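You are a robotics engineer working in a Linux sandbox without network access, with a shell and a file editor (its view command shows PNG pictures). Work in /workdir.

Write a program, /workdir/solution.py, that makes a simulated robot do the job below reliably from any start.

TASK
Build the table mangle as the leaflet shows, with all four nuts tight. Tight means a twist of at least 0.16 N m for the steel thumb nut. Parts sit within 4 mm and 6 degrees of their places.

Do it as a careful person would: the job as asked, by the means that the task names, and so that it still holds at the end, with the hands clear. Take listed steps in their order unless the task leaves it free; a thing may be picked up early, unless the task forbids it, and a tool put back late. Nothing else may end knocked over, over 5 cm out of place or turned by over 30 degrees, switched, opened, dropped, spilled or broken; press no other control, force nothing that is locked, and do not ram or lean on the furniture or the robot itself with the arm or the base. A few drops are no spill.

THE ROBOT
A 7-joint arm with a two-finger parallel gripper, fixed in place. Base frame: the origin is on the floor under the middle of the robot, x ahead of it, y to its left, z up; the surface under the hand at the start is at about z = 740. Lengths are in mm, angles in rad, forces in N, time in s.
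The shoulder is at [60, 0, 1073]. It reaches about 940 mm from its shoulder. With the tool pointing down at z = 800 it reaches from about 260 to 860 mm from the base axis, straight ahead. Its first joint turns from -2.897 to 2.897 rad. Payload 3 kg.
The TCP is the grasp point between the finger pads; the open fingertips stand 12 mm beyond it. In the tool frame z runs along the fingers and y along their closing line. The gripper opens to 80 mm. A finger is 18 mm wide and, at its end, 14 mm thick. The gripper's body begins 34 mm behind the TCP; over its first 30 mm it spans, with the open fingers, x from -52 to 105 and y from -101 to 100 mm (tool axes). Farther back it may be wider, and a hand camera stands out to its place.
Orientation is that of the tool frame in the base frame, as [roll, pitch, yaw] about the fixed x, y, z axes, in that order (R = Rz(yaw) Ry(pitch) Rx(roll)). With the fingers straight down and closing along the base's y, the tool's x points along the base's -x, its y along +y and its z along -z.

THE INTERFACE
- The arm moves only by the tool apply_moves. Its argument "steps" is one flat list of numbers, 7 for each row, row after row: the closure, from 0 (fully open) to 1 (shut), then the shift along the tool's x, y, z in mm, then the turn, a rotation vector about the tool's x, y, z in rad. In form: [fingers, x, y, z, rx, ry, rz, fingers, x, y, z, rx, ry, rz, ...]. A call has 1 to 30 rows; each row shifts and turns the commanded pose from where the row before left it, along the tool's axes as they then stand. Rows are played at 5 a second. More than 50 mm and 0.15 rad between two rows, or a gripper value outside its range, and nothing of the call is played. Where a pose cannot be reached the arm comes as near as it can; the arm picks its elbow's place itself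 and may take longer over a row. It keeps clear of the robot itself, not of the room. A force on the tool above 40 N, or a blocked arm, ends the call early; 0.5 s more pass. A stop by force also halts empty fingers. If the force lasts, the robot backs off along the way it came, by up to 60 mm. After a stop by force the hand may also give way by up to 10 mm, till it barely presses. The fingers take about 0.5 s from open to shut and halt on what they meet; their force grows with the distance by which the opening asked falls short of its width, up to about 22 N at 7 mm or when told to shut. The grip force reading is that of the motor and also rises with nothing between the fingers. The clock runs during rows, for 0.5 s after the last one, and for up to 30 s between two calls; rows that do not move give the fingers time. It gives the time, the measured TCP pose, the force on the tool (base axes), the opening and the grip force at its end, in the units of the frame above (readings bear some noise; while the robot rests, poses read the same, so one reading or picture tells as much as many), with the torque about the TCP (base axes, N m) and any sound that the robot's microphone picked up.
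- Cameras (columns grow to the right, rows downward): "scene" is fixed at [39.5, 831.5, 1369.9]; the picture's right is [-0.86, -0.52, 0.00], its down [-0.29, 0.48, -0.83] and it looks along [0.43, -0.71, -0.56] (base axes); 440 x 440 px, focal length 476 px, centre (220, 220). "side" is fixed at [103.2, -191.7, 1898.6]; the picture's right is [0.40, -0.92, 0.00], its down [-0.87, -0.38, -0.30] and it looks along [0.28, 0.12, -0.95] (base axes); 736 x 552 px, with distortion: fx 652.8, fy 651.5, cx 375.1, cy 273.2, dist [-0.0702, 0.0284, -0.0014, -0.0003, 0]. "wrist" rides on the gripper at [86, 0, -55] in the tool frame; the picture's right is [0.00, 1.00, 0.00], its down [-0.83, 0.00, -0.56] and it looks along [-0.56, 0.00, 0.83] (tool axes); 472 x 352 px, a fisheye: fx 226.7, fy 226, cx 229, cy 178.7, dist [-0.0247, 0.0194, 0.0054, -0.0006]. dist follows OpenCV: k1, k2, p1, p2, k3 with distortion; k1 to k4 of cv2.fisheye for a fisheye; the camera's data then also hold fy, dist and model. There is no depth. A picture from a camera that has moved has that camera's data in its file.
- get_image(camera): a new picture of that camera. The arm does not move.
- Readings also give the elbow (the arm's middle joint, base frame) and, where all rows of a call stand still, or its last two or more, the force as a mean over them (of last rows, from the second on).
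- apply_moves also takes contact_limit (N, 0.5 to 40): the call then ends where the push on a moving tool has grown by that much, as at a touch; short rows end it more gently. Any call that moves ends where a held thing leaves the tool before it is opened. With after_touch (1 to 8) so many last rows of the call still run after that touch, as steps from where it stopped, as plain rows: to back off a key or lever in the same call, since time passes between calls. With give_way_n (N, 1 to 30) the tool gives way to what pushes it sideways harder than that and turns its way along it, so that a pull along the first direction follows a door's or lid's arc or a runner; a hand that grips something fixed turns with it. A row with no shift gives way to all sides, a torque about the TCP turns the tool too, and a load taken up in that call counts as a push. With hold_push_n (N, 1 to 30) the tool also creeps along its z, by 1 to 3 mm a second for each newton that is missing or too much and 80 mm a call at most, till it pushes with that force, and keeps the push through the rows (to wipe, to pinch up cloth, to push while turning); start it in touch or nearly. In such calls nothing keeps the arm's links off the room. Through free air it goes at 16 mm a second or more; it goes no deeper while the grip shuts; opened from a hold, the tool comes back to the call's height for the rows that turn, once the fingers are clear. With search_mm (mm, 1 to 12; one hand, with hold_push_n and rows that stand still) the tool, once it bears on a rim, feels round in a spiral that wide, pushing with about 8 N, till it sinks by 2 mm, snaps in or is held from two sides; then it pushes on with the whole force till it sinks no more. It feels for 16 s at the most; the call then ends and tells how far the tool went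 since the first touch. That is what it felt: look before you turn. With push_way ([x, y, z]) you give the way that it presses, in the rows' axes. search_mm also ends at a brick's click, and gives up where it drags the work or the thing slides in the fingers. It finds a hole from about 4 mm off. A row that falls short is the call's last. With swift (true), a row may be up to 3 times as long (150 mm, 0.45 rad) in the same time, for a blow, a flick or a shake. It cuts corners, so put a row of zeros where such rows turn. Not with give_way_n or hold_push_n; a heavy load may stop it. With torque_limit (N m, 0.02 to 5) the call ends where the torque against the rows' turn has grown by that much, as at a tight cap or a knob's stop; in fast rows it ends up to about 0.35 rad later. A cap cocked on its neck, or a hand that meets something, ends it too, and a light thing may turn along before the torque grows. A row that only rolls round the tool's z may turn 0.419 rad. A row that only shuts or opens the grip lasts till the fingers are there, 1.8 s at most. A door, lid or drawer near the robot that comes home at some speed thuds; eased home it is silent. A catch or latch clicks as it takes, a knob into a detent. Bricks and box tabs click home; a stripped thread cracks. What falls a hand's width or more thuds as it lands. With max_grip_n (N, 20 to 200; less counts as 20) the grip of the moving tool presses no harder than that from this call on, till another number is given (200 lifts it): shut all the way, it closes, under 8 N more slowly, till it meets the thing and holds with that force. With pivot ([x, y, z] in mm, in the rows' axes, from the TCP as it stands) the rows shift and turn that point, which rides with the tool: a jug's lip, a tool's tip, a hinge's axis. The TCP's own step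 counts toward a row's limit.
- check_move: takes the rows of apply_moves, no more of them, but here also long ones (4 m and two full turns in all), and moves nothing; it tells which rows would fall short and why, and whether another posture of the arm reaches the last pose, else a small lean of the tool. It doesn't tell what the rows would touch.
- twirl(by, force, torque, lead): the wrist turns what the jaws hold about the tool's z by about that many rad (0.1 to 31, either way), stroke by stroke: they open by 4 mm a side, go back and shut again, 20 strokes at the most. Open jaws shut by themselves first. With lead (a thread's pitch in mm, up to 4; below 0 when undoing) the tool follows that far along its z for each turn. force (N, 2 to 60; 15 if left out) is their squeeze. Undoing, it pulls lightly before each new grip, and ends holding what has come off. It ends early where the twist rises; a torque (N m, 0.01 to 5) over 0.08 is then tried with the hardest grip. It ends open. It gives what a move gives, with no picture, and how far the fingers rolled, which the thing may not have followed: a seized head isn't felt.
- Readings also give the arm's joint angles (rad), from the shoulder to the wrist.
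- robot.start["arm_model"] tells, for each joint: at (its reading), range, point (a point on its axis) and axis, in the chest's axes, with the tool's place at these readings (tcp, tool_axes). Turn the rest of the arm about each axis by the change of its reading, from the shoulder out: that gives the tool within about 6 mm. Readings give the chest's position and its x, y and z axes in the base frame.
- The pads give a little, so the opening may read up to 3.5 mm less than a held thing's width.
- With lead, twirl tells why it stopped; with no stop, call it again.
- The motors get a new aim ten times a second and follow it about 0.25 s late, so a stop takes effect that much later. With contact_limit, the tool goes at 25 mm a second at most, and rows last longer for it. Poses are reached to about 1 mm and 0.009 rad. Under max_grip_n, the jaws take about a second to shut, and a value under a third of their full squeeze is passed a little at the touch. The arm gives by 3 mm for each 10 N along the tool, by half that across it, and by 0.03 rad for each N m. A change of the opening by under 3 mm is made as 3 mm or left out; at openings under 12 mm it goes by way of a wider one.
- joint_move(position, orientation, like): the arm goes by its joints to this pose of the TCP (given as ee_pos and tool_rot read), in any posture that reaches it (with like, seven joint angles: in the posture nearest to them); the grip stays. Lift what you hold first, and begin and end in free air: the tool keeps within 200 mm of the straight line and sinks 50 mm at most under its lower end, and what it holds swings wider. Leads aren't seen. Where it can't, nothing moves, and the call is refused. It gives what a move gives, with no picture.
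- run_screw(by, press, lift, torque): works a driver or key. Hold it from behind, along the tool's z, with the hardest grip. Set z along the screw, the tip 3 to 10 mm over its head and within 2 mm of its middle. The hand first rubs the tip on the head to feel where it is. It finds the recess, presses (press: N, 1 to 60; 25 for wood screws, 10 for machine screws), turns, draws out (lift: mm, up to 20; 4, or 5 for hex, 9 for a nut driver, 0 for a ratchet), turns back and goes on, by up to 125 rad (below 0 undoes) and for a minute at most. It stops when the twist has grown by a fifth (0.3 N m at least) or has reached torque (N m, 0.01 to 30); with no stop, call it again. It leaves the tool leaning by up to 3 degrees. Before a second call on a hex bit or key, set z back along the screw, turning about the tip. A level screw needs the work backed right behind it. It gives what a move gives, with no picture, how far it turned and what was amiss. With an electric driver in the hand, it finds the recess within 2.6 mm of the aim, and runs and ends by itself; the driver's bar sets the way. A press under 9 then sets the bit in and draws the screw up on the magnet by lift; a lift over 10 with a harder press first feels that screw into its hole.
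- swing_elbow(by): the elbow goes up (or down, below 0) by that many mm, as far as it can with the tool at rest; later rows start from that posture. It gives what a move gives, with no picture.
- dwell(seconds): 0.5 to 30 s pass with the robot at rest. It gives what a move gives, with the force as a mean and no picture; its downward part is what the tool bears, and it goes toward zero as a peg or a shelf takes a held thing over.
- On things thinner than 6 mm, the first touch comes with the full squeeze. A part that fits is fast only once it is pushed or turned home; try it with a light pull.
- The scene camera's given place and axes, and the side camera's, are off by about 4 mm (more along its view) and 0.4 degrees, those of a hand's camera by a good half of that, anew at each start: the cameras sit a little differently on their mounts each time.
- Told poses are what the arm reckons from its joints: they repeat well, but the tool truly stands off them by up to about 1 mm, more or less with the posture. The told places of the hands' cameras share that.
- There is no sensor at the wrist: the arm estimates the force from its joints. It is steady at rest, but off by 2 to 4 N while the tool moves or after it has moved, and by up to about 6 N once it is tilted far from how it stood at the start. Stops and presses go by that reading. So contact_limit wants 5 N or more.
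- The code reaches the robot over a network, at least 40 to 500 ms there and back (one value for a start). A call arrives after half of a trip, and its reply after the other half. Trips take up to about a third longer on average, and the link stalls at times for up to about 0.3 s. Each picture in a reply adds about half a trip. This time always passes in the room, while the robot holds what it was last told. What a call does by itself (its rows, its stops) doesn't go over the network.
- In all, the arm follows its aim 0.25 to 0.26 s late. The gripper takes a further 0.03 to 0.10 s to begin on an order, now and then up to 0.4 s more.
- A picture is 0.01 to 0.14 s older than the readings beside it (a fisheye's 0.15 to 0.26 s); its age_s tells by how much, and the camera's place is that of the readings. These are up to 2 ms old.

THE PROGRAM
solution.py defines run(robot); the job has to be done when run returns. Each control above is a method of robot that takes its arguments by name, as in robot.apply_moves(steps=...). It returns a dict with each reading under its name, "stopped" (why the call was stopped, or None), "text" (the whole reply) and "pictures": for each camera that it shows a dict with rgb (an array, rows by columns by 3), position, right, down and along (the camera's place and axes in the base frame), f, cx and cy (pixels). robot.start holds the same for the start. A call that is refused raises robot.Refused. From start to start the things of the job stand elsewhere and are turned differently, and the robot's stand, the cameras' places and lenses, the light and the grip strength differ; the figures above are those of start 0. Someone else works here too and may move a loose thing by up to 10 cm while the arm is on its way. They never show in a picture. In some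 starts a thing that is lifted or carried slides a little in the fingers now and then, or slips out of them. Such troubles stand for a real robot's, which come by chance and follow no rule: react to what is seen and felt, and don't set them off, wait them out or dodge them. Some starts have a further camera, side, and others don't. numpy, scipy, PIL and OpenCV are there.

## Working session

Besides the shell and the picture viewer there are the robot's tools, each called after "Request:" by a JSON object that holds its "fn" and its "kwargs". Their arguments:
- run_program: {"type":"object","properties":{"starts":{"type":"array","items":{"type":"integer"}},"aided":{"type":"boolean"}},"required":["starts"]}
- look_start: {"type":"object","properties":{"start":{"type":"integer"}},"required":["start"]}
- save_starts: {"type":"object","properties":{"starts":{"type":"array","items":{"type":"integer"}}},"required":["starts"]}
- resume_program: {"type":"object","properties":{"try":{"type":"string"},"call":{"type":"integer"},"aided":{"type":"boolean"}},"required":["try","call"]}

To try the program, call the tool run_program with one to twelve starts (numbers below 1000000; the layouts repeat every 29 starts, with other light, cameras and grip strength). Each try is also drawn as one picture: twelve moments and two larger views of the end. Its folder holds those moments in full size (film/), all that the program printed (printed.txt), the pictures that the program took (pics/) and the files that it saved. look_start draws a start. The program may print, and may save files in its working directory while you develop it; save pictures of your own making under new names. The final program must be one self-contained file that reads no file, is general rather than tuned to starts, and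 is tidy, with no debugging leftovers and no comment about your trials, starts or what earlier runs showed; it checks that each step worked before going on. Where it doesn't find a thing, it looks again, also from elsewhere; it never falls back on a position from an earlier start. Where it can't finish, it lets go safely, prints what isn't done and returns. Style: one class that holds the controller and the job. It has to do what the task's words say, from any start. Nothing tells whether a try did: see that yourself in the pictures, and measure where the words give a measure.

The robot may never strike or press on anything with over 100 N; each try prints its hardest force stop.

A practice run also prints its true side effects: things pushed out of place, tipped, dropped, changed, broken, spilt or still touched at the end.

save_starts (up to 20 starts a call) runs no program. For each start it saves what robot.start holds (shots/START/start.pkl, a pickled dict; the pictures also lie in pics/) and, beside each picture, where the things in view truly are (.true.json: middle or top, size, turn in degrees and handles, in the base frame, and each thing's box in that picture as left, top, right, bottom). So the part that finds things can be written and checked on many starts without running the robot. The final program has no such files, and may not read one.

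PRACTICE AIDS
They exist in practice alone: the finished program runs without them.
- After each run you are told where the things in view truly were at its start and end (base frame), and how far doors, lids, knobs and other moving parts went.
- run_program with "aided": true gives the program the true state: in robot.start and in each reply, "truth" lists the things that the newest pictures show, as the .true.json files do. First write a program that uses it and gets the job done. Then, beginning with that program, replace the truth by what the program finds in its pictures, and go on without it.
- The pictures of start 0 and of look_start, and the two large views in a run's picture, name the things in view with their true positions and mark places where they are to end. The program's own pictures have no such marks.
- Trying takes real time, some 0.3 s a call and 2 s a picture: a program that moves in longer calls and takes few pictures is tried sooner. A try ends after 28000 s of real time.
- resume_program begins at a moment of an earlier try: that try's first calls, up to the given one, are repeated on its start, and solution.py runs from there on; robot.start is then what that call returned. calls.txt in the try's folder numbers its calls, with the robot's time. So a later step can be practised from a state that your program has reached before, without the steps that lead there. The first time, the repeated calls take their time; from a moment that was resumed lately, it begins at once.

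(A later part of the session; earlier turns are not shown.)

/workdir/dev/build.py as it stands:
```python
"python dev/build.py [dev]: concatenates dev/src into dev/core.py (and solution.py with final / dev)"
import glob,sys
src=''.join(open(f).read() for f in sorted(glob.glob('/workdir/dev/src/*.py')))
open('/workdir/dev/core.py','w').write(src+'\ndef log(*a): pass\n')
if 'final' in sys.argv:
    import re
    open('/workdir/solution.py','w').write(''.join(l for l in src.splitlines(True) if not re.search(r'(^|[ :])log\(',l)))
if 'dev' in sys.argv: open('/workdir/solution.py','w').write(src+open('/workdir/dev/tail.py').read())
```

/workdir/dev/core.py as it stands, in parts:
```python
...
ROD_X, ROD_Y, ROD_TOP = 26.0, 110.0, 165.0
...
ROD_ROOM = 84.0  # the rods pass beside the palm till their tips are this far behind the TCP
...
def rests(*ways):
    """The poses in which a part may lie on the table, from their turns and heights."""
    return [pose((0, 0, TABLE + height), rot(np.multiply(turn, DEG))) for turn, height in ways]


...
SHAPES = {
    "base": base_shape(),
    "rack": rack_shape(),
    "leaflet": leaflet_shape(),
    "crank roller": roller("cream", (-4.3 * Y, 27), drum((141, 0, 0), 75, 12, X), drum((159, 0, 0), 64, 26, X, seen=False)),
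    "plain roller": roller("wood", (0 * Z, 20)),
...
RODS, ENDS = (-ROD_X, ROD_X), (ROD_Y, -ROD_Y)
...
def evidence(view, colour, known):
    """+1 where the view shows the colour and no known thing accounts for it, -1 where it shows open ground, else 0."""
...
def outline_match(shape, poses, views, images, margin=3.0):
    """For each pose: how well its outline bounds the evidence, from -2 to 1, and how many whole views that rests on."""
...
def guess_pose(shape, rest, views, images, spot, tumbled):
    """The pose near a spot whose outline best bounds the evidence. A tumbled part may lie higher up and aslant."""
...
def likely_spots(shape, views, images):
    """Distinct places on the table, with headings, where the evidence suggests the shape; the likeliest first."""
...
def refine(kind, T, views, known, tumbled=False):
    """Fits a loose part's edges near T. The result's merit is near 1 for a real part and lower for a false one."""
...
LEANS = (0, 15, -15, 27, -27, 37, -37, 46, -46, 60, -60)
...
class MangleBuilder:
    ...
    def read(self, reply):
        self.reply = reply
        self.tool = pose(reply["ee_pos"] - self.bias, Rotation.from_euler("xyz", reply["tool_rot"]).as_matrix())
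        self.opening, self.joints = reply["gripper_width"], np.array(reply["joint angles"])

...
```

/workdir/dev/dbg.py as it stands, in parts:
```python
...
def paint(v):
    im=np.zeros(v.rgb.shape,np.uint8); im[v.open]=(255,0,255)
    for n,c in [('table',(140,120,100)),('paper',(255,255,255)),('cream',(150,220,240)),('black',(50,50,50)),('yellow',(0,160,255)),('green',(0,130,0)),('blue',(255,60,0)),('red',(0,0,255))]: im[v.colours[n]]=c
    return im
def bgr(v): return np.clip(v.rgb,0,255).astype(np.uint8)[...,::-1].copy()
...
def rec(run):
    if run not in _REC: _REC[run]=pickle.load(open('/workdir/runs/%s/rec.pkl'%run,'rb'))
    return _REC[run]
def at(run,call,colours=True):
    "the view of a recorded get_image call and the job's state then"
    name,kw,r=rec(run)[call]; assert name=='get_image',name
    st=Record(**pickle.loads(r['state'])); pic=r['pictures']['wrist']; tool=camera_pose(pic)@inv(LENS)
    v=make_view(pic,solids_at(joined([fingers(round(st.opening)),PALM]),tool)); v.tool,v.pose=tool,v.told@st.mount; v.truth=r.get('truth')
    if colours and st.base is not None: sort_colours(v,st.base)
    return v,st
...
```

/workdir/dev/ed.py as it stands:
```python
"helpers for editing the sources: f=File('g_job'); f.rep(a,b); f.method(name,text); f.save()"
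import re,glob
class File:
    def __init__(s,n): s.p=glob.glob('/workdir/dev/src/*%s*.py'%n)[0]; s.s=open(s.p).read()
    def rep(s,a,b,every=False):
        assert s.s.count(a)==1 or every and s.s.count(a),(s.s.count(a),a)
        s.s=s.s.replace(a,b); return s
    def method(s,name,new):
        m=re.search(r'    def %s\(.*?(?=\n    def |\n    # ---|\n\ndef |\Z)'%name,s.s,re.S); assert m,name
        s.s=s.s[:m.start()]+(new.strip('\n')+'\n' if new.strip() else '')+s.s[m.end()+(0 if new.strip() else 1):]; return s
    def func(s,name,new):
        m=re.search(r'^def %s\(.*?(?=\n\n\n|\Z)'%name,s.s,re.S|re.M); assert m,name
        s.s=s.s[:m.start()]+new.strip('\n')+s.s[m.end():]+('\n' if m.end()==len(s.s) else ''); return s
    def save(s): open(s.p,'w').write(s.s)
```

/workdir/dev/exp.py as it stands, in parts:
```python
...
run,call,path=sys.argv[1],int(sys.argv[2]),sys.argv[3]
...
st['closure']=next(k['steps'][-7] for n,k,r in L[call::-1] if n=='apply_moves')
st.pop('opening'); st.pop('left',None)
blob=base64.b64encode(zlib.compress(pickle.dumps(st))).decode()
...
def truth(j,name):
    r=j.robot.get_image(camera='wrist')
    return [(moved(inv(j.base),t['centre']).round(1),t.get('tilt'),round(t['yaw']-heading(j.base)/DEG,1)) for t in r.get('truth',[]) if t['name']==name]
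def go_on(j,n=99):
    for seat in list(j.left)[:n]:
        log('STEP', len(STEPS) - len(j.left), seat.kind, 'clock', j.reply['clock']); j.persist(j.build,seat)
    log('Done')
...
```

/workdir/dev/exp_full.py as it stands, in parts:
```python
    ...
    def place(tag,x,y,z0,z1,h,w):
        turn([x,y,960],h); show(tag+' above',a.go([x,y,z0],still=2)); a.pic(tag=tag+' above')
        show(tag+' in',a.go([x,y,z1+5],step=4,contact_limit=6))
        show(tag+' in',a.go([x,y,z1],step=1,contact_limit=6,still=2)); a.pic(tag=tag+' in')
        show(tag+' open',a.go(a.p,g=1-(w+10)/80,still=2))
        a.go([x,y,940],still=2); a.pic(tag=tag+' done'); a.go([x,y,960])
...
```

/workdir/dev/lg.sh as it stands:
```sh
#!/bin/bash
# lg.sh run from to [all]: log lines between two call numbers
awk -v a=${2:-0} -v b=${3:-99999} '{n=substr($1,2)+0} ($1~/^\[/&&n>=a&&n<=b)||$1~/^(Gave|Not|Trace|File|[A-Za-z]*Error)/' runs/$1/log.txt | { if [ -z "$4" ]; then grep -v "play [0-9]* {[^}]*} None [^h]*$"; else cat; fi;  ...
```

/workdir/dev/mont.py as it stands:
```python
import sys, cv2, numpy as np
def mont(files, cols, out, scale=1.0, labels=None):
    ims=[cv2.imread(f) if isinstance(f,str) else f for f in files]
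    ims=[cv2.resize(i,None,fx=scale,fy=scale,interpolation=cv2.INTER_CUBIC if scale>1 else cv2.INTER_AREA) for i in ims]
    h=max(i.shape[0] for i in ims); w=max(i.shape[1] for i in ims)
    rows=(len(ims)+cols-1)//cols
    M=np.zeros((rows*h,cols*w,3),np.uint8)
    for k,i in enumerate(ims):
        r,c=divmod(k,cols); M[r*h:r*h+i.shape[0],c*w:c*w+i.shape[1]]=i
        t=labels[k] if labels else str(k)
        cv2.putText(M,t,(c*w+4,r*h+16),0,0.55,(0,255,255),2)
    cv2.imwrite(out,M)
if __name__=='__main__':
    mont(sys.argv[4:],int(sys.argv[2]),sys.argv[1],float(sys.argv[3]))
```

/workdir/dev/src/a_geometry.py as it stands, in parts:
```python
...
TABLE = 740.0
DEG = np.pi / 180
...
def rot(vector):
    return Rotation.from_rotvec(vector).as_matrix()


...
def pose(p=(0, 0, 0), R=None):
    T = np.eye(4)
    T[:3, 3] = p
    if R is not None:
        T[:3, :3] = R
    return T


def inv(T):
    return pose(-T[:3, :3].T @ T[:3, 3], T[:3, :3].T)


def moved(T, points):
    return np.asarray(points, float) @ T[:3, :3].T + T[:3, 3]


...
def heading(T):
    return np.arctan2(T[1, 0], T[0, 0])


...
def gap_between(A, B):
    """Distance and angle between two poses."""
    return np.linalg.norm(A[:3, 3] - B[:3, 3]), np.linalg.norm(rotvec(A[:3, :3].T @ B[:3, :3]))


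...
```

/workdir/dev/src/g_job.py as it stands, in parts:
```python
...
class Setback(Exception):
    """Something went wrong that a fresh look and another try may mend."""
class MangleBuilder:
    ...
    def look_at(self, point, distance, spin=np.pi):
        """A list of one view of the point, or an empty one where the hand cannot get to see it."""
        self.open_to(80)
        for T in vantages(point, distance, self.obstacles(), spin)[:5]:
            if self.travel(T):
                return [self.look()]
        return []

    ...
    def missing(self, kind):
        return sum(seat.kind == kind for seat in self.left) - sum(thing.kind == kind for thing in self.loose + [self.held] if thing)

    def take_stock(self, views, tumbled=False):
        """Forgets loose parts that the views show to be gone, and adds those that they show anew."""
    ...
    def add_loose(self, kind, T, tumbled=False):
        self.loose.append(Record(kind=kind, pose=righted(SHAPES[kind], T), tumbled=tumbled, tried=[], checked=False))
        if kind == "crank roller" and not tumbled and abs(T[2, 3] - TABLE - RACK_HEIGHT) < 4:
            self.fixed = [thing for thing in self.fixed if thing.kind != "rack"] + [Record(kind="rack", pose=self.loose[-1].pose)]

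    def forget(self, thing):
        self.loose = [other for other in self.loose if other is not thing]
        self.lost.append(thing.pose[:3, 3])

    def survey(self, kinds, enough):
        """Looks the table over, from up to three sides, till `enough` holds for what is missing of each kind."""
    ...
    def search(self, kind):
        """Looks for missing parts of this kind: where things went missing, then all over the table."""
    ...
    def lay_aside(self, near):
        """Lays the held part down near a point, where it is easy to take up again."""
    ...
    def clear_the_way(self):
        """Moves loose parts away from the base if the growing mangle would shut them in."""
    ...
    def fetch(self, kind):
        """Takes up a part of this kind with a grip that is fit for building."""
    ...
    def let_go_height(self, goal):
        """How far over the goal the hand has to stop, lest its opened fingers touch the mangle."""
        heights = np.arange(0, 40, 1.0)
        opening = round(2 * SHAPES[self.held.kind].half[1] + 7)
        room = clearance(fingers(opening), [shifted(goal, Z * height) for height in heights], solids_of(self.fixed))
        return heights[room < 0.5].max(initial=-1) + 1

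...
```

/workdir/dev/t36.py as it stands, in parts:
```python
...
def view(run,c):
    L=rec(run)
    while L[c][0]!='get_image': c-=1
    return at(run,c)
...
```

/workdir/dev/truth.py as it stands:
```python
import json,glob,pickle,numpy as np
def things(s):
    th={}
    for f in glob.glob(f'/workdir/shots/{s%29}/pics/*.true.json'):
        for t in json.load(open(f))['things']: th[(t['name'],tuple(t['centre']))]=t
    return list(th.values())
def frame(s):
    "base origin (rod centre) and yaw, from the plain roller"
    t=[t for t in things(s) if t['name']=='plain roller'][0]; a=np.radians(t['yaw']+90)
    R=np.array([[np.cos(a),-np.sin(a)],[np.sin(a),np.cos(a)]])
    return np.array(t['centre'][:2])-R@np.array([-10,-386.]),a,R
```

```bash
cd /workdir; cp -r dev/src dev/bak/src033; cat > dev/e1.py <<'EOF'
import sys; sys.path.insert(0,'/workdir/dev')
from ed import File
f=File('e_arm'); f.rep("(218.0, 714.0)","(218.0, 718.0)"); f.save()
f=File('f_grips')
f.rep("""        for lean, along in itertools.product(LEANS, (0, 0.35, -0.35, 0.65, -0.65) if length > 30 else (0,)):
""","""        stances = list(itertools.product(LEANS, (0, 0.35, -0.35, 0.65, -0.65) if length > 30 else (0,)))
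        if shape is SHAPES["thumb nut"]:  # the very tips of the fingers reach a little farther
            stances += [(lean, 0.6 * np.sin(-lean * DEG)) for lean in LEANS if abs(lean) > 30]
        for lean, along in stances:
""")
f.rep("if lean < 62 and (short == 0 or lean > 20):","if lean < 62 and (short == 0 or lean > 20 and shape.form != \"roller\"):")
f.save()
f=File('g_job')
f.rep("""        self.lost = []  # places where something went missing
""","""        self.lost = []  # the kinds of parts that went missing, each with its last place
        self.failed = []  # tool poses of grips that did not serve
""")
f.rep("refine(thing.kind, thing.pose, near, others).score < 0.6:","refine(thing.kind, thing.pose, near, others).score < 0.5:")
f.rep("tumbled=tumbled, tried=[], checked=False","tumbled=tumbled, checked=False")
f.rep("""        self.lost.append(thing.pose[:3, 3])
""","""        self.lost.append((thing.kind, thing.pose[:3, 3]))
""")
f.method('search','''    def find_lost(self):
        """Looks round the places where parts went missing, lest the hand run into them."""
        while self.lost:
            (kind, place), views = self.lost.pop(), []
            for spin in (180, 270, 90, 360):
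                if self.missing(kind):
                    views += self.look_at((*place[:2], TABLE), 260, spin * DEG)
                    if len(views) > 1:
                        self.take_stock(views, tumbled=True)
''')
f.rep("if all(np.dot(gap_between(grip.tool, T), (1, 40)) > 4 for T in thing.tried)]","if all(np.dot(gap_between(grip.tool, T), (1, 16)) > 4 for T in self.failed)]")
f.rep("        thing.tried.append(grip.tool)\n","        self.failed.append(grip.tool)  # till it has served\n")
f.rep("            thing.tried = []\n","            self.failed.pop()\n")
f.rep("""        in_hand = inv(self.tool) @ thing.pose
""","""        self.failed.pop()
        in_hand = inv(self.tool) @ thing.pose
""")
f.rep("""            self.held = None
            self.lost.append(self.tool[:3, 3])
""","""            self.lost.append((self.held.kind, self.tool[:3, 3]))
            self.held = None
""")
f.rep("""        if abs(T[2, 2]) > 0.995:
            self.add_loose(kind, pose((*T[:2, 3], 0), rot(Z * heading(T))) @ shape.rests[-(shape.form == "roller")])
        else:
            self.lost.append(T[:3, 3])
""","""        if abs(T[2, 2]) > 0.995 and shape.form != "roller":
            self.add_loose(kind, pose((*T[:2, 3], 0), rot(Z * heading(T))) @ shape.rests[0])
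        else:  # it may tip or roll
            self.lost.append((kind, T[:3, 3]))
""")
f.rep("""                    self.lay_aside(thing.pose[:3, 3] + by)
                    return True
""","""                    self.lay_aside(thing.pose[:3, 3] + by)
                    self.find_lost()
                    return True
""")
f.rep("""            if self.missing(kind):
                self.search(kind)
            things =""","""            self.find_lost()
            self.survey([kind], lambda kind: any(thing.kind == kind for thing in self.loose))
            things =""")
f.rep("""        for thing in things:
            self.forget(thing)
        raise Setback(f"the {kind} cannot be taken up")""","""        for thing in things:
            self.forget(thing)
        self.failed = []
        raise Setback(f"the {kind} cannot be taken up")""")
f.rep("self.lost.append(place[:3, 3])","self.lost.append((seat.kind, place[:3, 3]))")
f.rep("""        self.clear_the_way()
        self.fetch(seat.kind)""","""        self.find_lost()
        self.clear_the_way()
        self.fetch(seat.kind)""")
f.rep("""        height = max(self.let_go_height(goal), TABLE + ROD_TOP - ROD_ROOM - goal[2, 3])
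""","""        tip = moved(inv(goal) @ self.base, (seat.pose[0, 3] + np.array(RODS))[:, None] * X + seat.pose[1, 3] * Y + ROD_TOP * Z)
        room = ROD_ROOM - 4 * np.clip(tip[:, 0].max() - ROD_X, 0, 5)  # the camera's bracket slants toward the fingers
        height = max(self.let_go_height(goal), TABLE + ROD_TOP - room - goal[2, 3])
""")
f.save()
EOF
python dev/e1.py; grep -n "tried\|self.search\|self.lost" dev/src/g_job.py; sed -n 1,60p dev/src/a_geometry.py; grep -h "let go at" runs/033*/log.txt | awk '{printf "%.0f\n",$NF}' | sort -n | uniq -c
```

```text
25:        self.lost = []  # the kinds of parts that went missing, each with its last place
240:        self.lost.append((thing.kind, thing.pose[:3, 3]))
259:        while self.lost:
260:            (kind, place), views = self.lost.pop(), []
318:            self.lost.append((self.held.kind, self.tool[:3, 3]))
380:            self.lost.append((kind, T[:3, 3]))
664:            self.lost.append((seat.kind, place[:3, 3]))
"""Builds the table mangle of the leaflet. Lengths are in mm, angles in rad, poses are 4x4 matrices."""
import itertools
from contextlib import suppress
from functools import lru_cache
from types import SimpleNamespace as Record

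import cv2
import numpy as np
from scipy.sparse import csgraph, csr_matrix
from scipy.spatial import ConvexHull
from scipy.spatial.transform import Rotation

TABLE = 740.0
DEG = np.pi / 180
X, Y, Z = np.eye(3)


# ---------------------------------------------------------------- poses

def unit(v):
    v = np.asarray(v, float)
    return v / (np.linalg.norm(v, axis=-1, keepdims=True) + 1e-12)


def batches(items, size):
    return [items[i:i + size] for i in range(0, len(items), size)]


def wrap(angle):
    return (angle + np.pi) % (2 * np.pi) - np.pi


def rot(vector):
    return Rotation.from_rotvec(vector).as_matrix()


def rotvec(R):
    return Rotation.from_matrix(R).as_rotvec()


def pose(p=(0, 0, 0), R=None):
    T = np.eye(4)
    T[:3, 3] = p
    if R is not None:
        T[:3, :3] = R
    return T


def inv(T):
    return pose(-T[:3, :3].T @ T[:3, 3], T[:3, :3].T)


def moved(T, points):
    return np.asarray(points, float) @ T[:3, :3].T + T[:3, 3]


def shifted(T, by):
    return pose(T[:3, 3] + by, T[:3, :3])


     77 0
      6 1
      1 2
      1 10
      7 12
     15 13
      1 14
      7 18
      5 19
      3 22
      9 23
     12 24
      1 25
```

```bash
cd /workdir; cat > dev/e2.py <<'EOF'
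import sys; sys.path.insert(0,'/workdir/dev')
from ed import File
f=File('g_job')
f.rep("""        tip = moved(inv(goal) @ self.base, (seat.pose[0, 3] + np.array(RODS))[:, None] * X + seat.pose[1, 3] * Y + ROD_TOP * Z)
        room = ROD_ROOM - 4 * np.clip(tip[:, 0].max() - ROD_X, 0, 5)  # the camera's bracket slants toward the fingers
""","""        toward_camera = moved(inv(goal) @ self.base, (*seat.pose[:2, 3], ROD_TOP))[0]
        room = ROD_ROOM - 4 * np.clip(toward_camera - 1, 0, 5)  # the camera's bracket slants down that way
""")
f.save()
s=open('/workdir/dev/exp.py').read()
if "'failed'" not in s:
    s=s.replace("st.pop('opening')","st.setdefault('failed',[]); st['lost']=[x for x in st['lost'] if isinstance(x,tuple)]\nst.pop('opening')")
    open('/workdir/dev/exp.py','w').write(s)
EOF
python dev/e2.py; grep -n "tried\|lost" dev/dry.py dev/tail.py | head; cat > dev/x_on.py <<'EOF'
def experiment(j):
    j.unconfirmed=False
    go_on(j)
EOF
python dev/exp.py 033_start445 670 dev/x_on.py 666; cat dev/tail.py
```

```text
dev/dry.py:34:        s.moves.append(s.held.kind.split()[0]); n=len(s.lost); h=s.held; super().lay_aside(near)
dev/dry.py:35:        if len(s.lost)>n: p=s.lost.pop(); s.moves[-1]+='(tipped)'; T=backed(s.tool,-HOVER)@h.pose; s.add_loose(h.kind,pose((*p[:2],0),rot(Z*heading(T)))@SHAPES[h.kind].rests[0])
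dev/tail.py:15:                j=s.job; r['state']=pickle.dumps({k:getattr(j,k) for k in ('mount','base','fixed','loose','held','opening','outline','lost','unconfirmed')})


# ---- dev recorder
import pickle, traceback, time
np.set_printoptions(suppress=True, precision=1, linewidth=200)
CALLS=[0]
def log(*a): print('[%d]'%CALLS[0],*a,flush=True)
class Recorder:
    def __init__(s, robot):
        s.robot=robot; s.start=robot.start; s.Refused=robot.Refused; s.log=[('start',{},robot.start)]; s.job=None
    def __getattr__(s, name):
        def call(**kw):
            r=getattr(s.robot,name)(**kw); CALLS[0]+=1
            if name=='get_image' and s.job is not None:
                j=s.job; r['state']=pickle.dumps({k:getattr(j,k) for k in ('mount','base','fixed','loose','held','opening','outline','lost','unconfirmed')})
            s.log.append((name,kw,r)); return r
        return call
def run(robot):
    rec=Recorder(robot); t0=time.time()
    import contextlib
    try:
        with open('log.txt','w') as f, contextlib.redirect_stdout(f):
            rec.job=MangleBuilder(rec)
            try: rec.job.run()
            except Exception: traceback.print_exc(file=f)
    finally: pickle.dump(rec.log,open('rec.pkl','wb'))
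    L=open('log.txt').read().split('\n')
    print('calls',CALLS[0],'real %.0f cpu %.0f'%(time.time()-t0,time.process_time()),*[l[:110] for l in L if l.startswith(('Gave','Not b','Trace')) or 'Done' in l or 'Error' in l],sep=' | ')
```

Request:
{"fn": "resume_program", "kwargs": {"try": "033_start445", "call": 670}}

```text
start 445: the program ran to its end; ended at 1990 s after 80 calls; force stops 0; side effects: none; picture: runs/036_start445/film.png
truly, at the start (base frame, mm): black bearing middle [119.0, 514.0, 752.0], turned 152.0 degrees; black bearing middle [-151.0, 594.0, 752.0], turned 126.0 degrees; cream bearing middle [146.0, 326.0, 760.0], turned -18.0 degrees; cream bearing middle [-11.0, 483.0, 760.0], turned 47.0 degrees; pressure pad middle [223.0, 610.0, 747.0], turned -4.0 degrees; pressure pad middle [13.0, 672.0, 747.0], turned -97.0 degrees; brass bridge middle [8.0, 392.0, 745.0], turned 88.0 degrees; brass bridge middle [-141.0, 464.0, 745.0], turned 24.0 degrees; red buffer middle [181.0, 523.0, 749.0], turned -93.0 degrees; red buffer middle [-125.0, 274.0, 749.0], turned -173.0 degrees; red buffer middle [159.0, 250.0, 749.0], turned -103.0 degrees; red buffer middle [62.0, 283.0, 749.0], turned -163.0 degrees; crank roller middle [626.0, 506.0, 784.0], turned 0.0 degrees; plain roller middle [736.0, 484.0, 784.0], turned 0.0 degrees; drip pan middle [262.0, 324.0, 749.0], turned 101.0 degrees; feed board middle [439.0, 339.0, 747.0], turned -175.0 degrees
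truly, at the end (base frame, mm): black bearing middle [240.0, 495.0, 792.0], turned -180.0 degrees; black bearing middle [460.0, 493.0, 792.0], turned -1.0 degrees; cream bearing middle [461.0, 494.0, 825.0], turned 0.0 degrees; cream bearing middle [240.0, 494.0, 825.0], turned 0.0 degrees; pressure pad middle [461.0, 494.0, 852.0], turned 180.0 degrees; pressure pad middle [240.0, 493.0, 852.0], turned 180.0 degrees; brass bridge middle [460.0, 493.0, 882.0], turned 0.0 degrees; brass bridge middle [240.0, 493.0, 882.0], turned 0.0 degrees; red buffer middle [240.0, 519.0, 868.0], turned 22.0 degrees; red buffer middle [239.0, 468.0, 868.0], turned 157.0 degrees; red buffer middle [460.0, 468.0, 868.0], turned -101.0 degrees; red buffer middle [460.0, 521.0, 868.0], turned -174.0 degrees; crank roller middle [372.0, 494.0, 798.0], turned -90.0 degrees; plain roller middle [352.0, 494.0, 838.0], turned -90.0 degrees; drip pan middle [350.0, 495.0, 761.0], turned 0.0 degrees; feed board middle [349.0, 438.0, 809.0], turned 0.0 degrees
calls | 80 | real 268 cpu 14 | [80] Done
```

```bash
cd /workdir; dev/lg.sh 036_start445 0 999 | head -30; sed -i 's/p=s.lost.pop();/p=s.lost.pop()[1];/' dev/dry.py; cat > dev/x_on.py <<'EOF'
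def experiment(j):
    j.unconfirmed=False
    go_on(j,3)
    print(truth(j,'crank roller'))
EOF
python dev/exp.py 033_start463 132 dev/x_on.py 130
```

```text
[2] STEP 18 thumb nut clock 1694.6
[2] CLEAR thumb nut 6 False
[2] TAKE thumb nut [-81.2 -491.7 7.9] w 25.7 40 lean 37 cost 8.9
[7] hover 0.90 0.70 [-0.2 0.3 0.1]
[19] LAY thumb nut [-110. -400. 8.1] [0. 0. 1.]
[24] TAKE thumb nut [-110. -400. 8.1] w 25.7 40 lean 0 cost 1.8
[28] hover 0.94 0.65 [-0.3 0.8 -0. ]
[36] hold 0.54 n53 [0. -0.2 -0.7] [0. 0. -0.]
[36] slid 0.67 n54 [0. 0.6 -1.3] [0. 0. -0.]
[36] base 0.82 n139 [-0.1 0.8 -0.1]
[42] twirl None [461.1 521.3 904.7] 39.8 ['fingers rolled: 18.5']
[43] twirl None [461.3 520.9 901.4] 37.8 ['fingers rolled: 15.708']
[44] twirl the twist at the wrist rose to the torque asked for [461.3 520.7 900.2] 37.2 ['fingers rolled: 3.875']
[44] nut height 0.24828652518249328
[49] seat 0.74 first 0.74 rest 0.46 n55 [0.1 -0.3 2. ] 0.4 deg match 0.0
[49] STEP 19 feed board clock 1931.1
[49] TAKE feed board [-154.7 -90.7 6.8] w 48.0 62 lean 0 cost 3.3
[54] hover 1.25 0.91 [-0.6 -0.4 0.3]
[65] hold 0.84 n127 [-0.3 0.4 -0.4] [0. -0.3 0. ]
[65] slid 0.84 n127 [-0.4 0.4 -0.4] [0. -0.3 0. ]
[65] base 0.82 n41 [-0.2 -0.3 0. ]
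[68] hold 0.82 n127 [0.3 0. -0.1] [0. 0.1 0.1]
[68] slid 0.82 n127 [0.3 0. -0.1] [0. 0.1 0.1]
[80] seat 0.83 first 0.83 rest 0.32 n207 [-0.3 -0.3 0.4] 0.6 deg match 0.8
[80] Done
```

Request:
{"fn": "resume_program", "kwargs": {"try": "033_start463", "call": 132, "aided": true}}

```text
start 463: the program ran to its end; ended at 1520 s after 910 calls; force stops 0; side effects: none; picture: runs/037_start463/film.png
truly, at the start (base frame, mm): black bearing middle [718.0, -65.0, 752.0], turned 135.0 degrees; black bearing middle [692.0, -250.0, 752.0], turned -104.0 degrees; cream bearing middle [626.0, -340.0, 760.0], turned -98.0 degrees; cream bearing middle [572.0, -453.0, 760.0], turned -37.0 degrees; pressure pad middle [833.0, -130.0, 747.0], turned -138.0 degrees; pressure pad middle [826.0, -255.0, 747.0], turned -113.0 degrees; brass bridge middle [510.0, -240.0, 745.0], turned 80.0 degrees; brass bridge middle [583.0, -64.0, 745.0], turned 75.0 degrees; red buffer middle [480.0, -66.0, 749.0], turned 63.0 degrees; red buffer middle [557.0, -195.0, 749.0], turned -119.0 degrees; red buffer middle [662.0, -125.0, 749.0], turned -59.0 degrees; red buffer middle [599.0, -158.0, 749.0], turned -157.0 degrees; crank roller middle [233.0, -624.0, 784.0], turned -135.0 degrees; plain roller middle [140.0, -686.0, 784.0], turned -135.0 degrees; drip pan middle [420.0, -180.0, 749.0], turned -145.0 degrees; feed board middle [255.0, -367.0, 747.0], turned -129.0 degrees
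truly, at the end (base frame, mm): black bearing middle [342.0, -497.0, 792.0], turned 45.0 degrees; black bearing middle [498.0, -343.0, 792.0], turned -135.0 degrees; cream bearing middle [626.0, -340.0, 760.0], turned -98.0 degrees; cream bearing middle [572.0, -453.0, 760.0], turned -37.0 degrees; pressure pad middle [833.0, -130.0, 747.0], turned -138.0 degrees; pressure pad middle [826.0, -255.0, 747.0], turned -113.0 degrees; brass bridge middle [510.0, -240.0, 745.0], turned 80.0 degrees; brass bridge middle [583.0, -64.0, 745.0], turned 75.0 degrees; red buffer middle [480.0, -66.0, 749.0], turned 63.0 degrees; red buffer middle [557.0, -195.0, 749.0], turned -119.0 degrees; red buffer middle [662.0, -125.0, 749.0], turned -59.0 degrees; red buffer middle [599.0, -158.0, 749.0], turned -157.0 degrees; crank roller middle [724.0, -178.0, 769.0], turned 179.0 degrees; plain roller middle [140.0, -686.0, 784.0], turned -135.0 degrees; drip pan middle [420.0, -421.0, 761.0], turned -135.0 degrees; feed board middle [255.0, -367.0, 747.0], turned -129.0 degrees
calls | 910 | real 1080 cpu 243 | Traceback (most recent call last):
```

```bash
cd /workdir; dev/lg.sh 037_start463 0 999 | grep -v "hold\|slid\|base 0" | uniq -f1 -c | head -70; tail -22 runs/037_start463/log.txt | cut -c1-200
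```

```text
      1 [2] STEP 1 black bearing clock 213.1
      1 [2] CLEAR thumb nut 0 False
      1 [2] TAKE black bearing [-40.7 462.2 12.7] w 24.0 38 lean 0 cost 0.2
      1 [7] hover 1.00 0.82 [0.4 0.4 -0.1]
      1 [20] let go at 22.99057282280421
      1 [28] seat 0.74 first 0.74 rest 0.42 n106 [-0.1 -0.1 0.2] 0.3 deg match 0.8
      1 [28] STEP 2 drip pan clock 265.6
      1 [28] CLEAR thumb nut 0 False
      1 [28] TAKE crank roller [-9.4 -276.6 44.4] w 40.0 54 lean 0 cost 0.1
      1 [33] hover 1.11 0.85 [-0.1 0.5 0. ]
      1 [44] LAY crank roller [30. 400. 37.4] [0. 0. 1.]
      1 [63] TAKE thumb nut [23.6 -189.1 8.2] w 25.7 40 lean 15 cost 4.0
      1 [67] unwound [-0.2 -0.2 0. 2.3 0. 1. -0. ] [-0.3 -0.5 -0.1] None
      1 [71] hover 0.96 0.66 [0.6 0.9 -0. ]
      1 [81] LAY thumb nut [130. -200. 7.9] [0. 0. 1.]
      1 [134] found drip pan 0.97 False [419.7 -180.8 749.3] [0. 0. 1.]
      1 [134] TAKE drip pan [-170.9 169.2 9.2] w 60.0 74 lean 0 cost 0.3
      1 [139] hover 0.89 0.71 [1.7 0. -0.2]
      1 [156] play 22 L10 row 22: TOUCH [420.7 -421.5 774.6] [-0.1 -0.4 5.3] 59.7 [-0.4, 0.1, 0.9]
      1 [157] laid pan [-0.1 -0.3 4.1] 4.307778232224678 [1.2 0.2]
      1 [163] laid pan [-0.4 -1.3 1.2] 1.3310882573722438 [-0.8 0.1]
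      1 [169] seat 0.75 first 0.75 rest 0.74 n77 [0.7 -0.9 -0.3] 0.2 deg match 0.1
      1 [169] STEP 3 crank roller clock 526.0
      2 [241] SETBACK no crank roller was found
      1 [348] unwound [0.1 -0.2 0. 2.3 0. 1. 0. ] [-0.1 -0.1 -0.3] None
      2 [390] SETBACK no crank roller was found
      1 [497] unwound [0.1 -0.2 0. 2.3 0. 1. 0. ] [0.2 -0.1 -0. ] None
      2 [539] SETBACK no crank roller was found
      1 [670] unwound [-0. -0.2 0. 2.3 -0. 1. 0. ] [-0.5 0.4 0.2] None
      3 [688] SETBACK no crank roller was found
      1 [868] unwound [0.1 -0.2 0. 2.3 0. 1. 0. ] [-0.2 -0.1 -0.1] None
      1 [910] SETBACK no crank roller was found
      1 Traceback (most recent call last):
      1  File "solution.py", line 1908, in run
      1  File "solution.py", line 1928, in experiment
      1  File "solution.py", line 1924, in go_on
      1  File "solution.py", line 1860, in persist
[888] play 25 {} None [ 412.7 -229.9  932.2] [ 0.2  0.1 -0.1] 79.6 [-1.0, 1.7, 0.2]
[891] play 11 {} None [641.2 -21.7 931.8] [ 0.3  0.4 -0.5] 79.6 [-0.1, 1.9, 1.6]
[894] play 8 {} None [ 803.3 -191.   932.4] [0.1 0.3 0.2] 79.6 [0.4, 1.1, 0.7]
[897] play 9 {} None [ 608.8 -356.7  933. ] [ 0.6 -0.2 -0.9] 79.6 [0.7, 2.3, 0.0]
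[900] play 12 {} None [ 342.7 -613.1  931.1] [ 0.1 -0.3 -1.2] 79.6 [0.5, 1.6, 0.3]
[903] play 8 {} None [ 170.9 -757.9  927.3] [-0.4 -0.1  0. ] 79.6 [-0.9, 2.9, 0.8]
[906] play 9 {} None [ -43.  -635.7  932. ] [-0.3  0.7 -0.2] 79.6 [-0.3, 1.3, -0.2]
[909] play 10 {} None [ 171.7 -438.7  931.2] [ 0.6 -0.6 -1.1] 79.6 [-1.7, 1.4, 0.8]
[910] SETBACK no crank roller was found
Traceback (most recent call last):
  File "solution.py", line 1908, in run
    try: restore(rec.job); experiment(rec.job)
                           ~~~~~~~~~~^^^^^^^^^
  File "solution.py", line 1928, in experiment
    go_on(j,3)
    ~~~~~^^^^^
  File "solution.py", line 1924, in go_on
    log('STEP', len(STEPS) - len(j.left), seat.kind, 'clock', j.reply['clock']); j.persist(j.build,seat)
                                                                                 ~~~~~~~~~^^^^^^^^^^^^^^
  File "solution.py", line 1860, in persist
    raise Setback(trouble)
<run_path>.Setback: no crank roller was found
```

View /workdir/runs/037_start463/film.png

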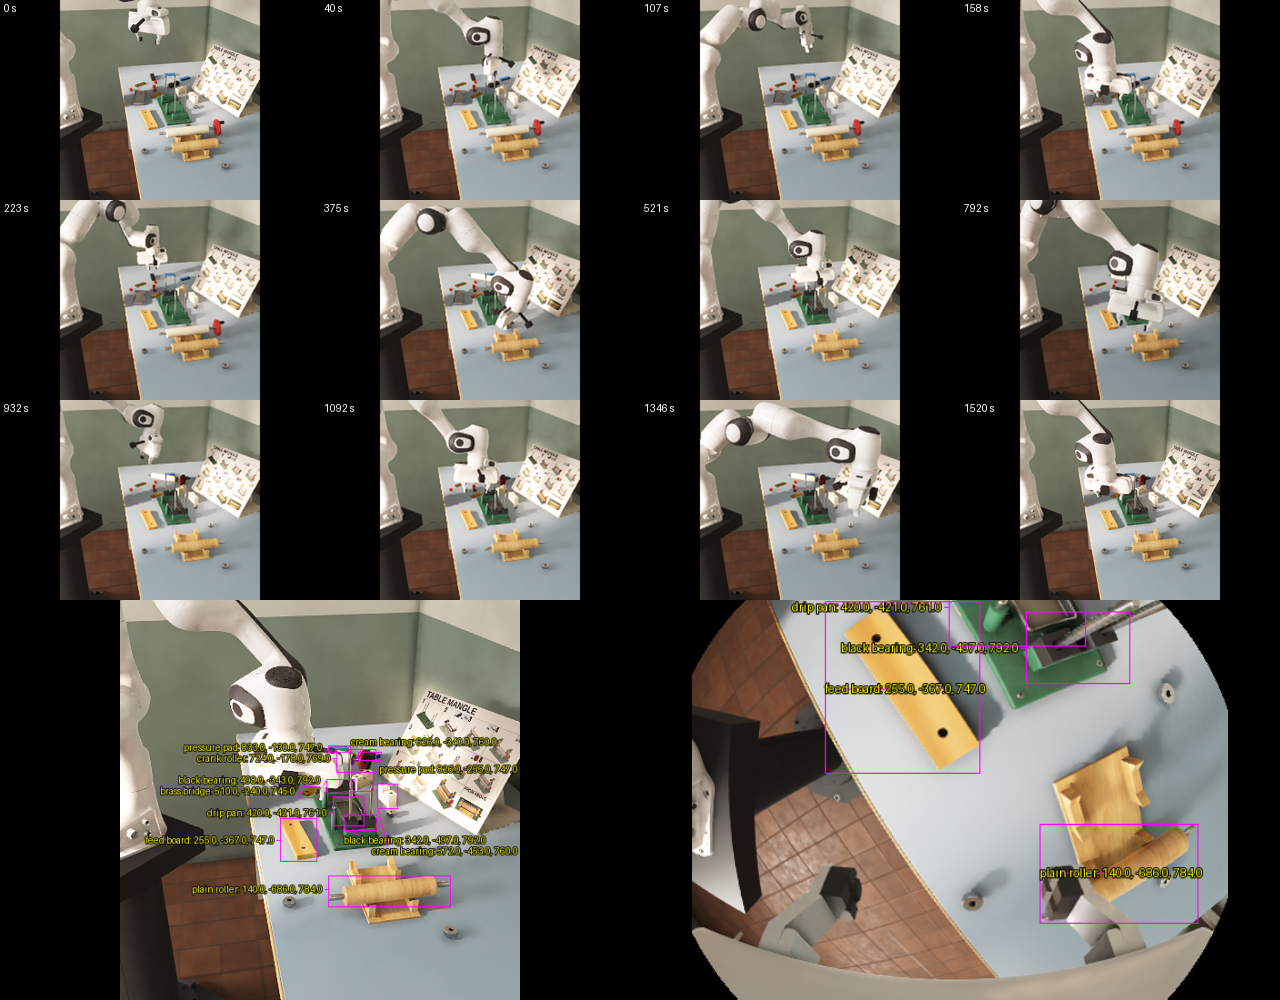

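```bash
cd /workdir; cat > dev/t76.py <<'EOF'
from dbg import *
run='037_start463'; L=rec(run)
calls=[i for i in range(45,64) if L[i][0]=='get_image']; print(calls)
V=[at(run,c) for c in calls]; views=[v for v,s in V]; st=V[-1][1]
t=[t for t in views[-1].truth if t['name']=='crank roller'][0]; print(t)
cv2.imwrite('/tmp/a.png',np.vstack([np.hstack([bgr(v) for v in views]),np.hstack([paint(v) for v in views])]))
known=st.fixed+st.loose; sh=SHAPES['crank roller']
images=[evidence(v,sh.colour,known) for v in views]
for spot in itertools.islice(likely_spots(sh,views,images),5):
    print('spot',spot[[0,1,5]])
    for rest in sh.rests:
        T=guess_pose(sh,rest,views,images,spot,False); m=outline_match(sh,T[None],views,images)[0][0]
        print('  ',T[:3,3],'%.0f'%(heading(T)/DEG),'match %.2f'%m,[(lambda r:'%.2f %.2f n%d z%.0f h%.0f'%(r.merit,r.score,r.count,r.pose[2,3],heading(r.pose)/DEG))(refine('crank roller',pose(T[:3,3],rot(Z*turn)@T[:3,:3]),views,known)) for turn in (0,np.pi)])
EOF
python dev/t76.py
```

```text
[52, 55, 58, 63]
{'name': 'crank roller', 'centre': [724.0, -178.0, 769.0], 'size': [76.0, 76.0, 300.0], 'yaw': 179.0, 'tilt': 85, 'foot_top_z': [713.0, 826.0]}
spot [ 733.39 -161.12    1.52]
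   [ 719.44 -185.72  784.  ] 95 match -0.10 ['0.05 0.10 n1117 z782 h96', '0.04 0.13 n1067 z783 h-84']
   [ 720.62 -188.35  767.  ] 95 match -0.18 ['0.02 0.11 n1113 z768 h96', '0.08 0.17 n1069 z769 h-85']
spot [ 728.1  -248.46    1.47]
   [ 720.13 -309.13  784.  ] 86 match 0.06 ['0.16 0.15 n826 z783 h86', '-0.83 0.19 n696 z781 h-94']
   [ 721.69 -314.41  767.  ] 86 match 0.03 ['-0.82 0.17 n727 z769 h88', '-0.85 0.19 n694 z766 h-95']
spot [ 718.09 -312.69    1.38]
   [ 720.12 -308.99  784.  ] 86 match 0.06 ['0.16 0.15 n826 z783 h86', '-0.83 0.19 n695 z782 h-94']
   [ 722.64 -314.88  767.  ] 87 match 0.02 ['-0.80 0.18 n729 z769 h89', '-0.86 0.18 n683 z767 h-94']
spot [ 806.73 -395.88   -0.24]
   [ 790.64 -394.18  784.  ] 9 match 0.16 ['-0.75 0.17 n467 z782 h8', '-0.57 0.20 n538 z783 h-174']
   [ 794.77 -409.89  767.  ] 4 match 0.28 ['0.15 0.19 n377 z767 h4', '-0.95 0.16 n496 z766 h-176']
spot [ 786.78 -277.74   -0.61]
   [ 773.09 -284.71  784.  ] 132 match -0.41 ['-0.04 0.07 n759 z785 h133', '-0.13 0.08 n560 z785 h-48']
   [ 773.39 -296.45  767.  ] -48 match -0.41 ['-0.16 0.10 n581 z768 h-48', '-0.26 0.09 n747 z767 h133']
```

View /tmp/a.png

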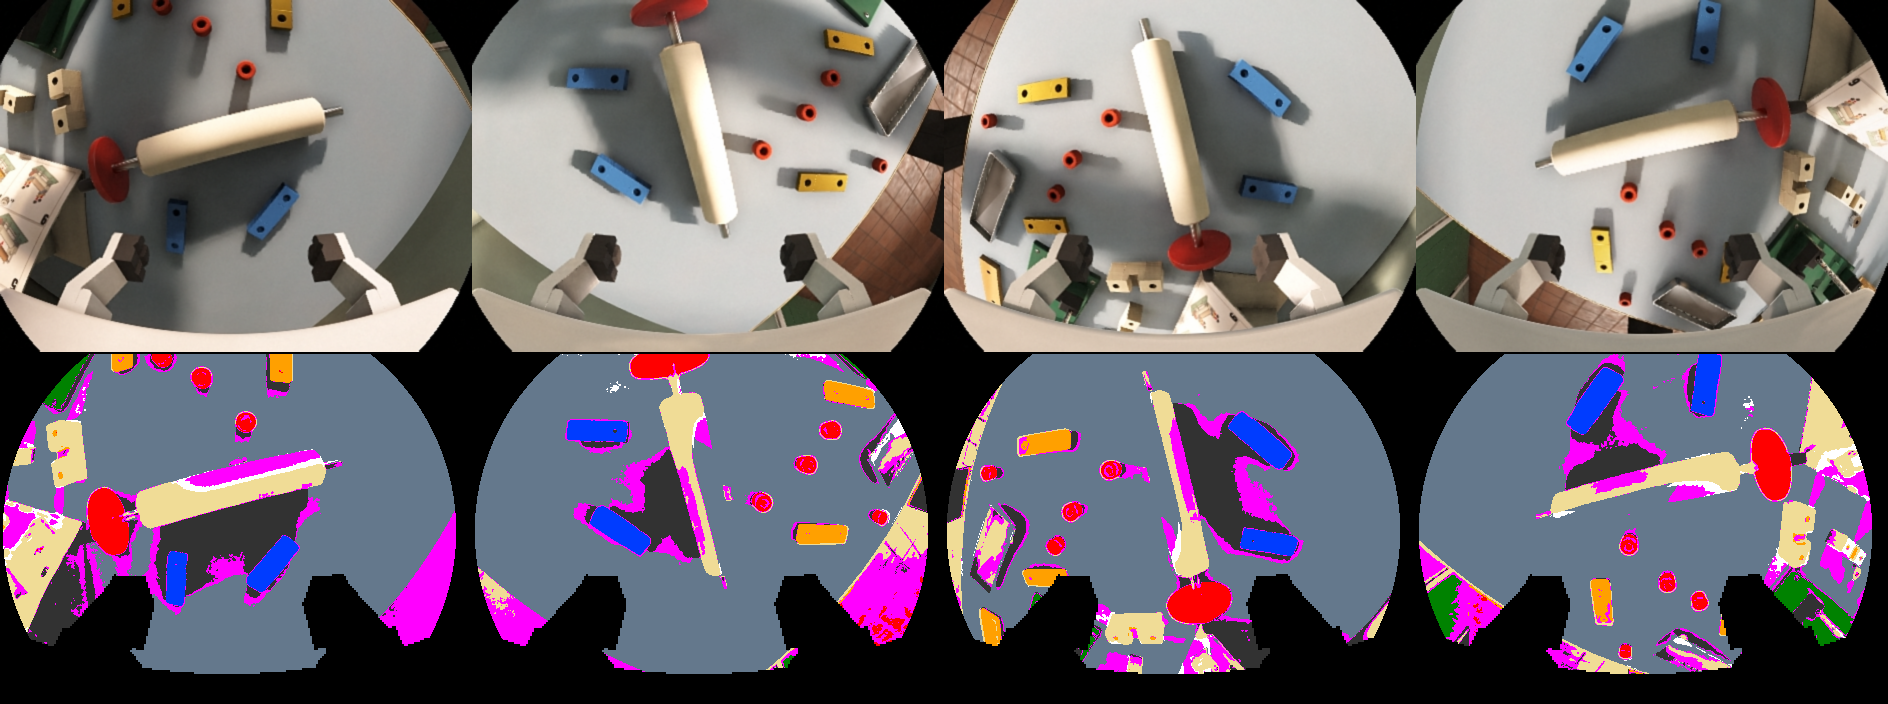

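```bash
cd /workdir; cat > dev/t77.py <<'EOF'
from dbg import *
run='037_start463'
for c,(x0,y0,x1,y1) in ((58,(190,140,260,140)),(55,(190,130,260,130)),(52,(250,95,250,165))):
    v,st=at(run,c); n=15
    print(c,[tuple(int(a) for a in v.rgb[int(y),int(x)]) for x,y in zip(np.linspace(x0,x1,n),np.linspace(y0,y1,n))])
EOF
python dev/t77.py; cat dev/src/c_vision.py | sed -n 1,60p; cat dev/t66.py
```

```text
58 [(212, 207, 199), (214, 207, 199), (210, 204, 196), (207, 199, 190), (248, 248, 244), (254, 254, 254), (255, 255, 251), (254, 253, 238), (253, 238, 210), (211, 184, 148), (143, 127, 95), (146, 130, 101), (105, 98, 81), (61, 62, 59), (66, 69, 65)]
55 [(73, 76, 73), (72, 74, 70), (69, 72, 68), (63, 63, 59), (145, 129, 98), (153, 137, 106), (189, 166, 131), (254, 238, 205), (254, 254, 240), (254, 254, 254), (254, 254, 254), (253, 254, 253), (204, 196, 185), (210, 203, 194), (217, 210, 201)]
52 [(151, 144, 136), (157, 150, 143), (149, 141, 133), (243, 235, 220), (253, 247, 229), (254, 244, 222), (251, 234, 205), (241, 216, 180), (207, 177, 140), (117, 99, 74), (98, 87, 66), (54, 53, 43), (40, 41, 39), (43, 44, 42), (45, 47, 46)]


# ---------------------------------------------------------------- pictures

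def camera_pose(picture):
    u, _, vt = np.linalg.svd(np.array([picture["right"], picture["down"], picture["along"]], float).T)
    return pose(picture["position"], u @ vt)


def make_view(picture, hand=None):
    """A picture with its camera. `told` is the camera's pose as told, `pose` the best knowledge of it."""
    told = camera_pose(picture)
    return Record(rgb=cv2.GaussianBlur(picture["rgb"].astype(np.float32), (0, 0), 0.6), told=told, pose=told, hand=hand,
                  focal=np.array([picture["f"], picture.get("fy", picture["f"])]), fisheye=picture.get("model") == "fisheye",
                  centre=np.array([picture["cx"], picture["cy"]]), dist=np.array(picture.get("dist", [0] * 4), float))


def project(view, points, camera=None):
    """Pixels of points; those outside the lens's field land far outside the picture."""
    q = moved(inv(view.pose if camera is None else camera), points)
    off = np.hypot(q[..., 0], q[..., 1]) + 1e-9
    angle = np.arctan2(off, q[..., 2])
    if view.fisheye:
        radius = angle * np.polyval([*view.dist[::-1], 1], np.minimum(angle, 1.3) ** 2)
    else:
        radius = np.tan(np.minimum(angle, 1.4))
    return q[..., :2] * (radius / off)[..., None] * view.focal + view.centre


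def rays(view, pixels):
    m = (np.asarray(pixels, float) - view.centre) / view.focal
    radius = np.linalg.norm(m, axis=-1, keepdims=True) + 1e-9
    angle = radius if view.fisheye else np.arctan(radius)
    for _ in range(4 if view.fisheye else 0):
        angle = radius / np.polyval([*view.dist[::-1], 1], angle ** 2)
    return np.concatenate([m / radius * np.sin(angle), np.cos(angle)], -1) @ view.pose[:3, :3].T


def on_level(view, pixels, z):
    """Where the rays of pixels meet a level plane."""
    way, eye = rays(view, pixels), view.pose[:3, 3]
    return eye + way * ((z - eye[2]) / np.minimum(way[..., 2], -1e-3))[..., None]


def in_frame(view, pixels, border=3):
    ok = ((pixels > border) & (pixels < np.array(view.rgb.shape[1::-1]) - 1 - border)).all(-1)
    return ok & (np.linalg.norm((pixels - view.centre) / view.focal, axis=-1) < 1.0)


def sample(image, pixels):
    grid = np.asarray(pixels, np.float32)
    values = cv2.remap(image, grid.reshape(len(grid), -1, 2), None, cv2.INTER_LINEAR, borderMode=cv2.BORDER_REPLICATE)
    return values.reshape(grid.shape[:-1] + image.shape[2:])


def visible_edges(shape, T, view, others):
    """The edge points of a shape at T that the view shows, in the shape's frame, with their normals in the picture."""
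    rows, eye = shape.edges, moved(inv(T), view.pose[:3, 3])
    core, tangent, a, b, radius = rows[:, :3], rows[:, 3:6], rows[:, 6:9], rows[:, 9:12], rows[:, 14]
    distance = np.linalg.norm(eye - core, axis=1)
from dbg import *
import dbg,re
for run in sys.argv[1:]:
    run=os.path.basename(run); txt=open('/workdir/runs/%s/log.txt'%run).read()
    c0=int(re.search(r'\[(\d+)\] calibrated',txt).group(1)); c1=int(re.search(r'\[(\d+)\] found',txt).group(1)); c2=int(re.search(r'\[(\d+)\] STEP',txt).group(1))
    L=rec(run); idx=[i for i in range(c0+1,c1+1) if L[i][0]=='get_image']
    V=[at(run,c) for c in idx]; st=V[0][1]; V=[v for v,_ in V]
    j=MangleBuilder.__new__(MangleBuilder); j.fixed=st.fixed; j.loose=[]; j.held=None; j.left=list(STEPS); j.lost=[]
    out=[]; core.log=lambda *a: out.append(a)
    t0=time.time(); j.take_stock(V); ref=after(run,c2).loose
    bad=[(t.kind,t.pose[:3,3],t.pose[2,2]) for t in j.loose if not any(r.kind==t.kind and np.linalg.norm(r.pose[:3,3]-t.pose[:3,3])<5 and abs(r.pose[2,2]-t.pose[2,2])<.1 for r in ref)]
    print(run[-3:],len(j.loose),len(ref),'%.0fs'%(time.time()-t0),[a[2] for a in out if a[1]=='thumb nut'],bad,flush=True); dbg._REC.clear()
```

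```bash
cd /workdir; sed -i "s/\[a\[2\] for a in out if a\[1\]=='thumb nut'\]/' '.join('%s:%s'%(k.split()[0][:4]+k.split()[1][:2],','.join(a[2] for a in out if a[1]==k)) for k in ('crank roller','cream bearing','drip pan','thumb nut','brass bridge','feed board'))/" dev/t66.py; python dev/t66.py runs/033* 2>&1 | cut -c1-220 > /tmp/before.txt; cat /tmp/before.txt
cat > dev/e3.py <<'EOF'
import sys; sys.path.insert(0,'/workdir/dev')
from ed import File
f=File('d_detect')
f.rep("""    table = usual
    for size in (20, 8):
        like = (view.open & (np.abs""","""    table, clipped = usual, view.rgb[..., 1] > 240
    for size in (20, 8):
        like = (view.open & ~clipped & (np.abs""")
f.rep("""    warm = red - blue
""","""    warm = red - blue
    view.dazzled = clipped | (view.rgb[..., 1] > 220) & (light > 0.1)
""")
f.rep('''    """+1 where the view shows the colour and no known thing accounts for it, -1 where it shows open ground, else 0."""
''','''    """+1 where the view shows the colour and no known thing accounts for it, -1 where it shows open ground, else 0.

    Glare hides a colour, but hints at a pale one."""
''')
f.rep("""    return np.where(blank, 0, np.where(shown, 1, -1)).astype(np.float32)""","""    hint = 0.3 * (colour in ("cream", "steel", "wood", "yellow"))
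    return np.select([blank, shown, view.dazzled], [0, 1, hint], -1).astype(np.float32)""")
f.save()
EOF
python dev/e3.py; python dev/t76.py | head -4
```

```text
435 20 20 20s cranro:1.19 creabe:1.20,1.04 drippa:0.97 thumnu:1.12,1.12,1.03,1.01 brasbr:1.33,1.27 feedbo:1.23 []
438 20 20 28s cranro:1.16 creabe:1.13,0.97 drippa:0.84 thumnu:1.02,1.00,1.01,0.97 brasbr:1.30,1.29 feedbo:1.31 []
441 20 20 12s cranro:1.23 creabe:1.15,1.06 drippa:1.02 thumnu:1.19,1.10,1.14,1.11 brasbr:1.36,1.34 feedbo:1.36 []
445 20 20 26s cranro:1.10 creabe:0.92,0.91 drippa:0.83 thumnu:1.21,1.21,1.13,1.03 brasbr:1.25,1.14 feedbo:1.12 []
450 20 20 12s cranro:1.20 creabe:1.22,1.09 drippa:0.94 thumnu:1.23,1.08,1.15,1.15 brasbr:1.37,1.33 feedbo:1.37 []
451 20 20 17s cranro:1.11 creabe:1.19,1.16 drippa:0.84 thumnu:1.16,1.15,1.11,1.03 brasbr:1.26,1.30 feedbo:1.18 []
452 20 20 22s cranro:1.14 creabe:1.13,1.05 drippa:0.83 thumnu:1.10,1.06,0.97,0.98 brasbr:1.24,1.24 feedbo:1.31 []
455 20 20 11s cranro:1.22 creabe:1.17,1.25 drippa:0.96 thumnu:1.19,1.15,1.14,1.06 brasbr:1.31,1.28 feedbo:1.23 []
456 19 20 17s cranro:1.16 creabe:1.15,1.11 drippa: thumnu:1.13,1.05,1.08,1.04 brasbr:1.25,1.25 feedbo:1.09 []
459 20 20 13s cranro:1.21 creabe:1.25,1.19 drippa:1.04 thumnu:1.22,1.22,1.13,1.23 brasbr:1.35,1.29 feedbo:1.35 []
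460 20 20 16s cranro:1.21 creabe:1.16,1.24 drippa:0.99 thumnu:1.24,1.16,1.24,1.04 brasbr:1.35,1.35 feedbo:1.28 []
463 18 19 16s cranro:1.20 creabe:1.15 drippa: thumnu:1.22,1.15,1.20,1.12 brasbr:1.34,1.29 feedbo:1.33 []
[52, 55, 58, 63]
{'name': 'crank roller', 'centre': [724.0, -178.0, 769.0], 'size': [76.0, 76.0, 300.0], 'yaw': 179.0, 'tilt': 85, 'foot_top_z': [713.0, 826.0]}
spot [ 725.25 -163.67    1.55]
   [ 724.32 -167.01  784.  ] 90 match 0.51 ['0.73 0.39 n1101 z775 h90', '0.76 0.42 n1092 z776 h-90']
```

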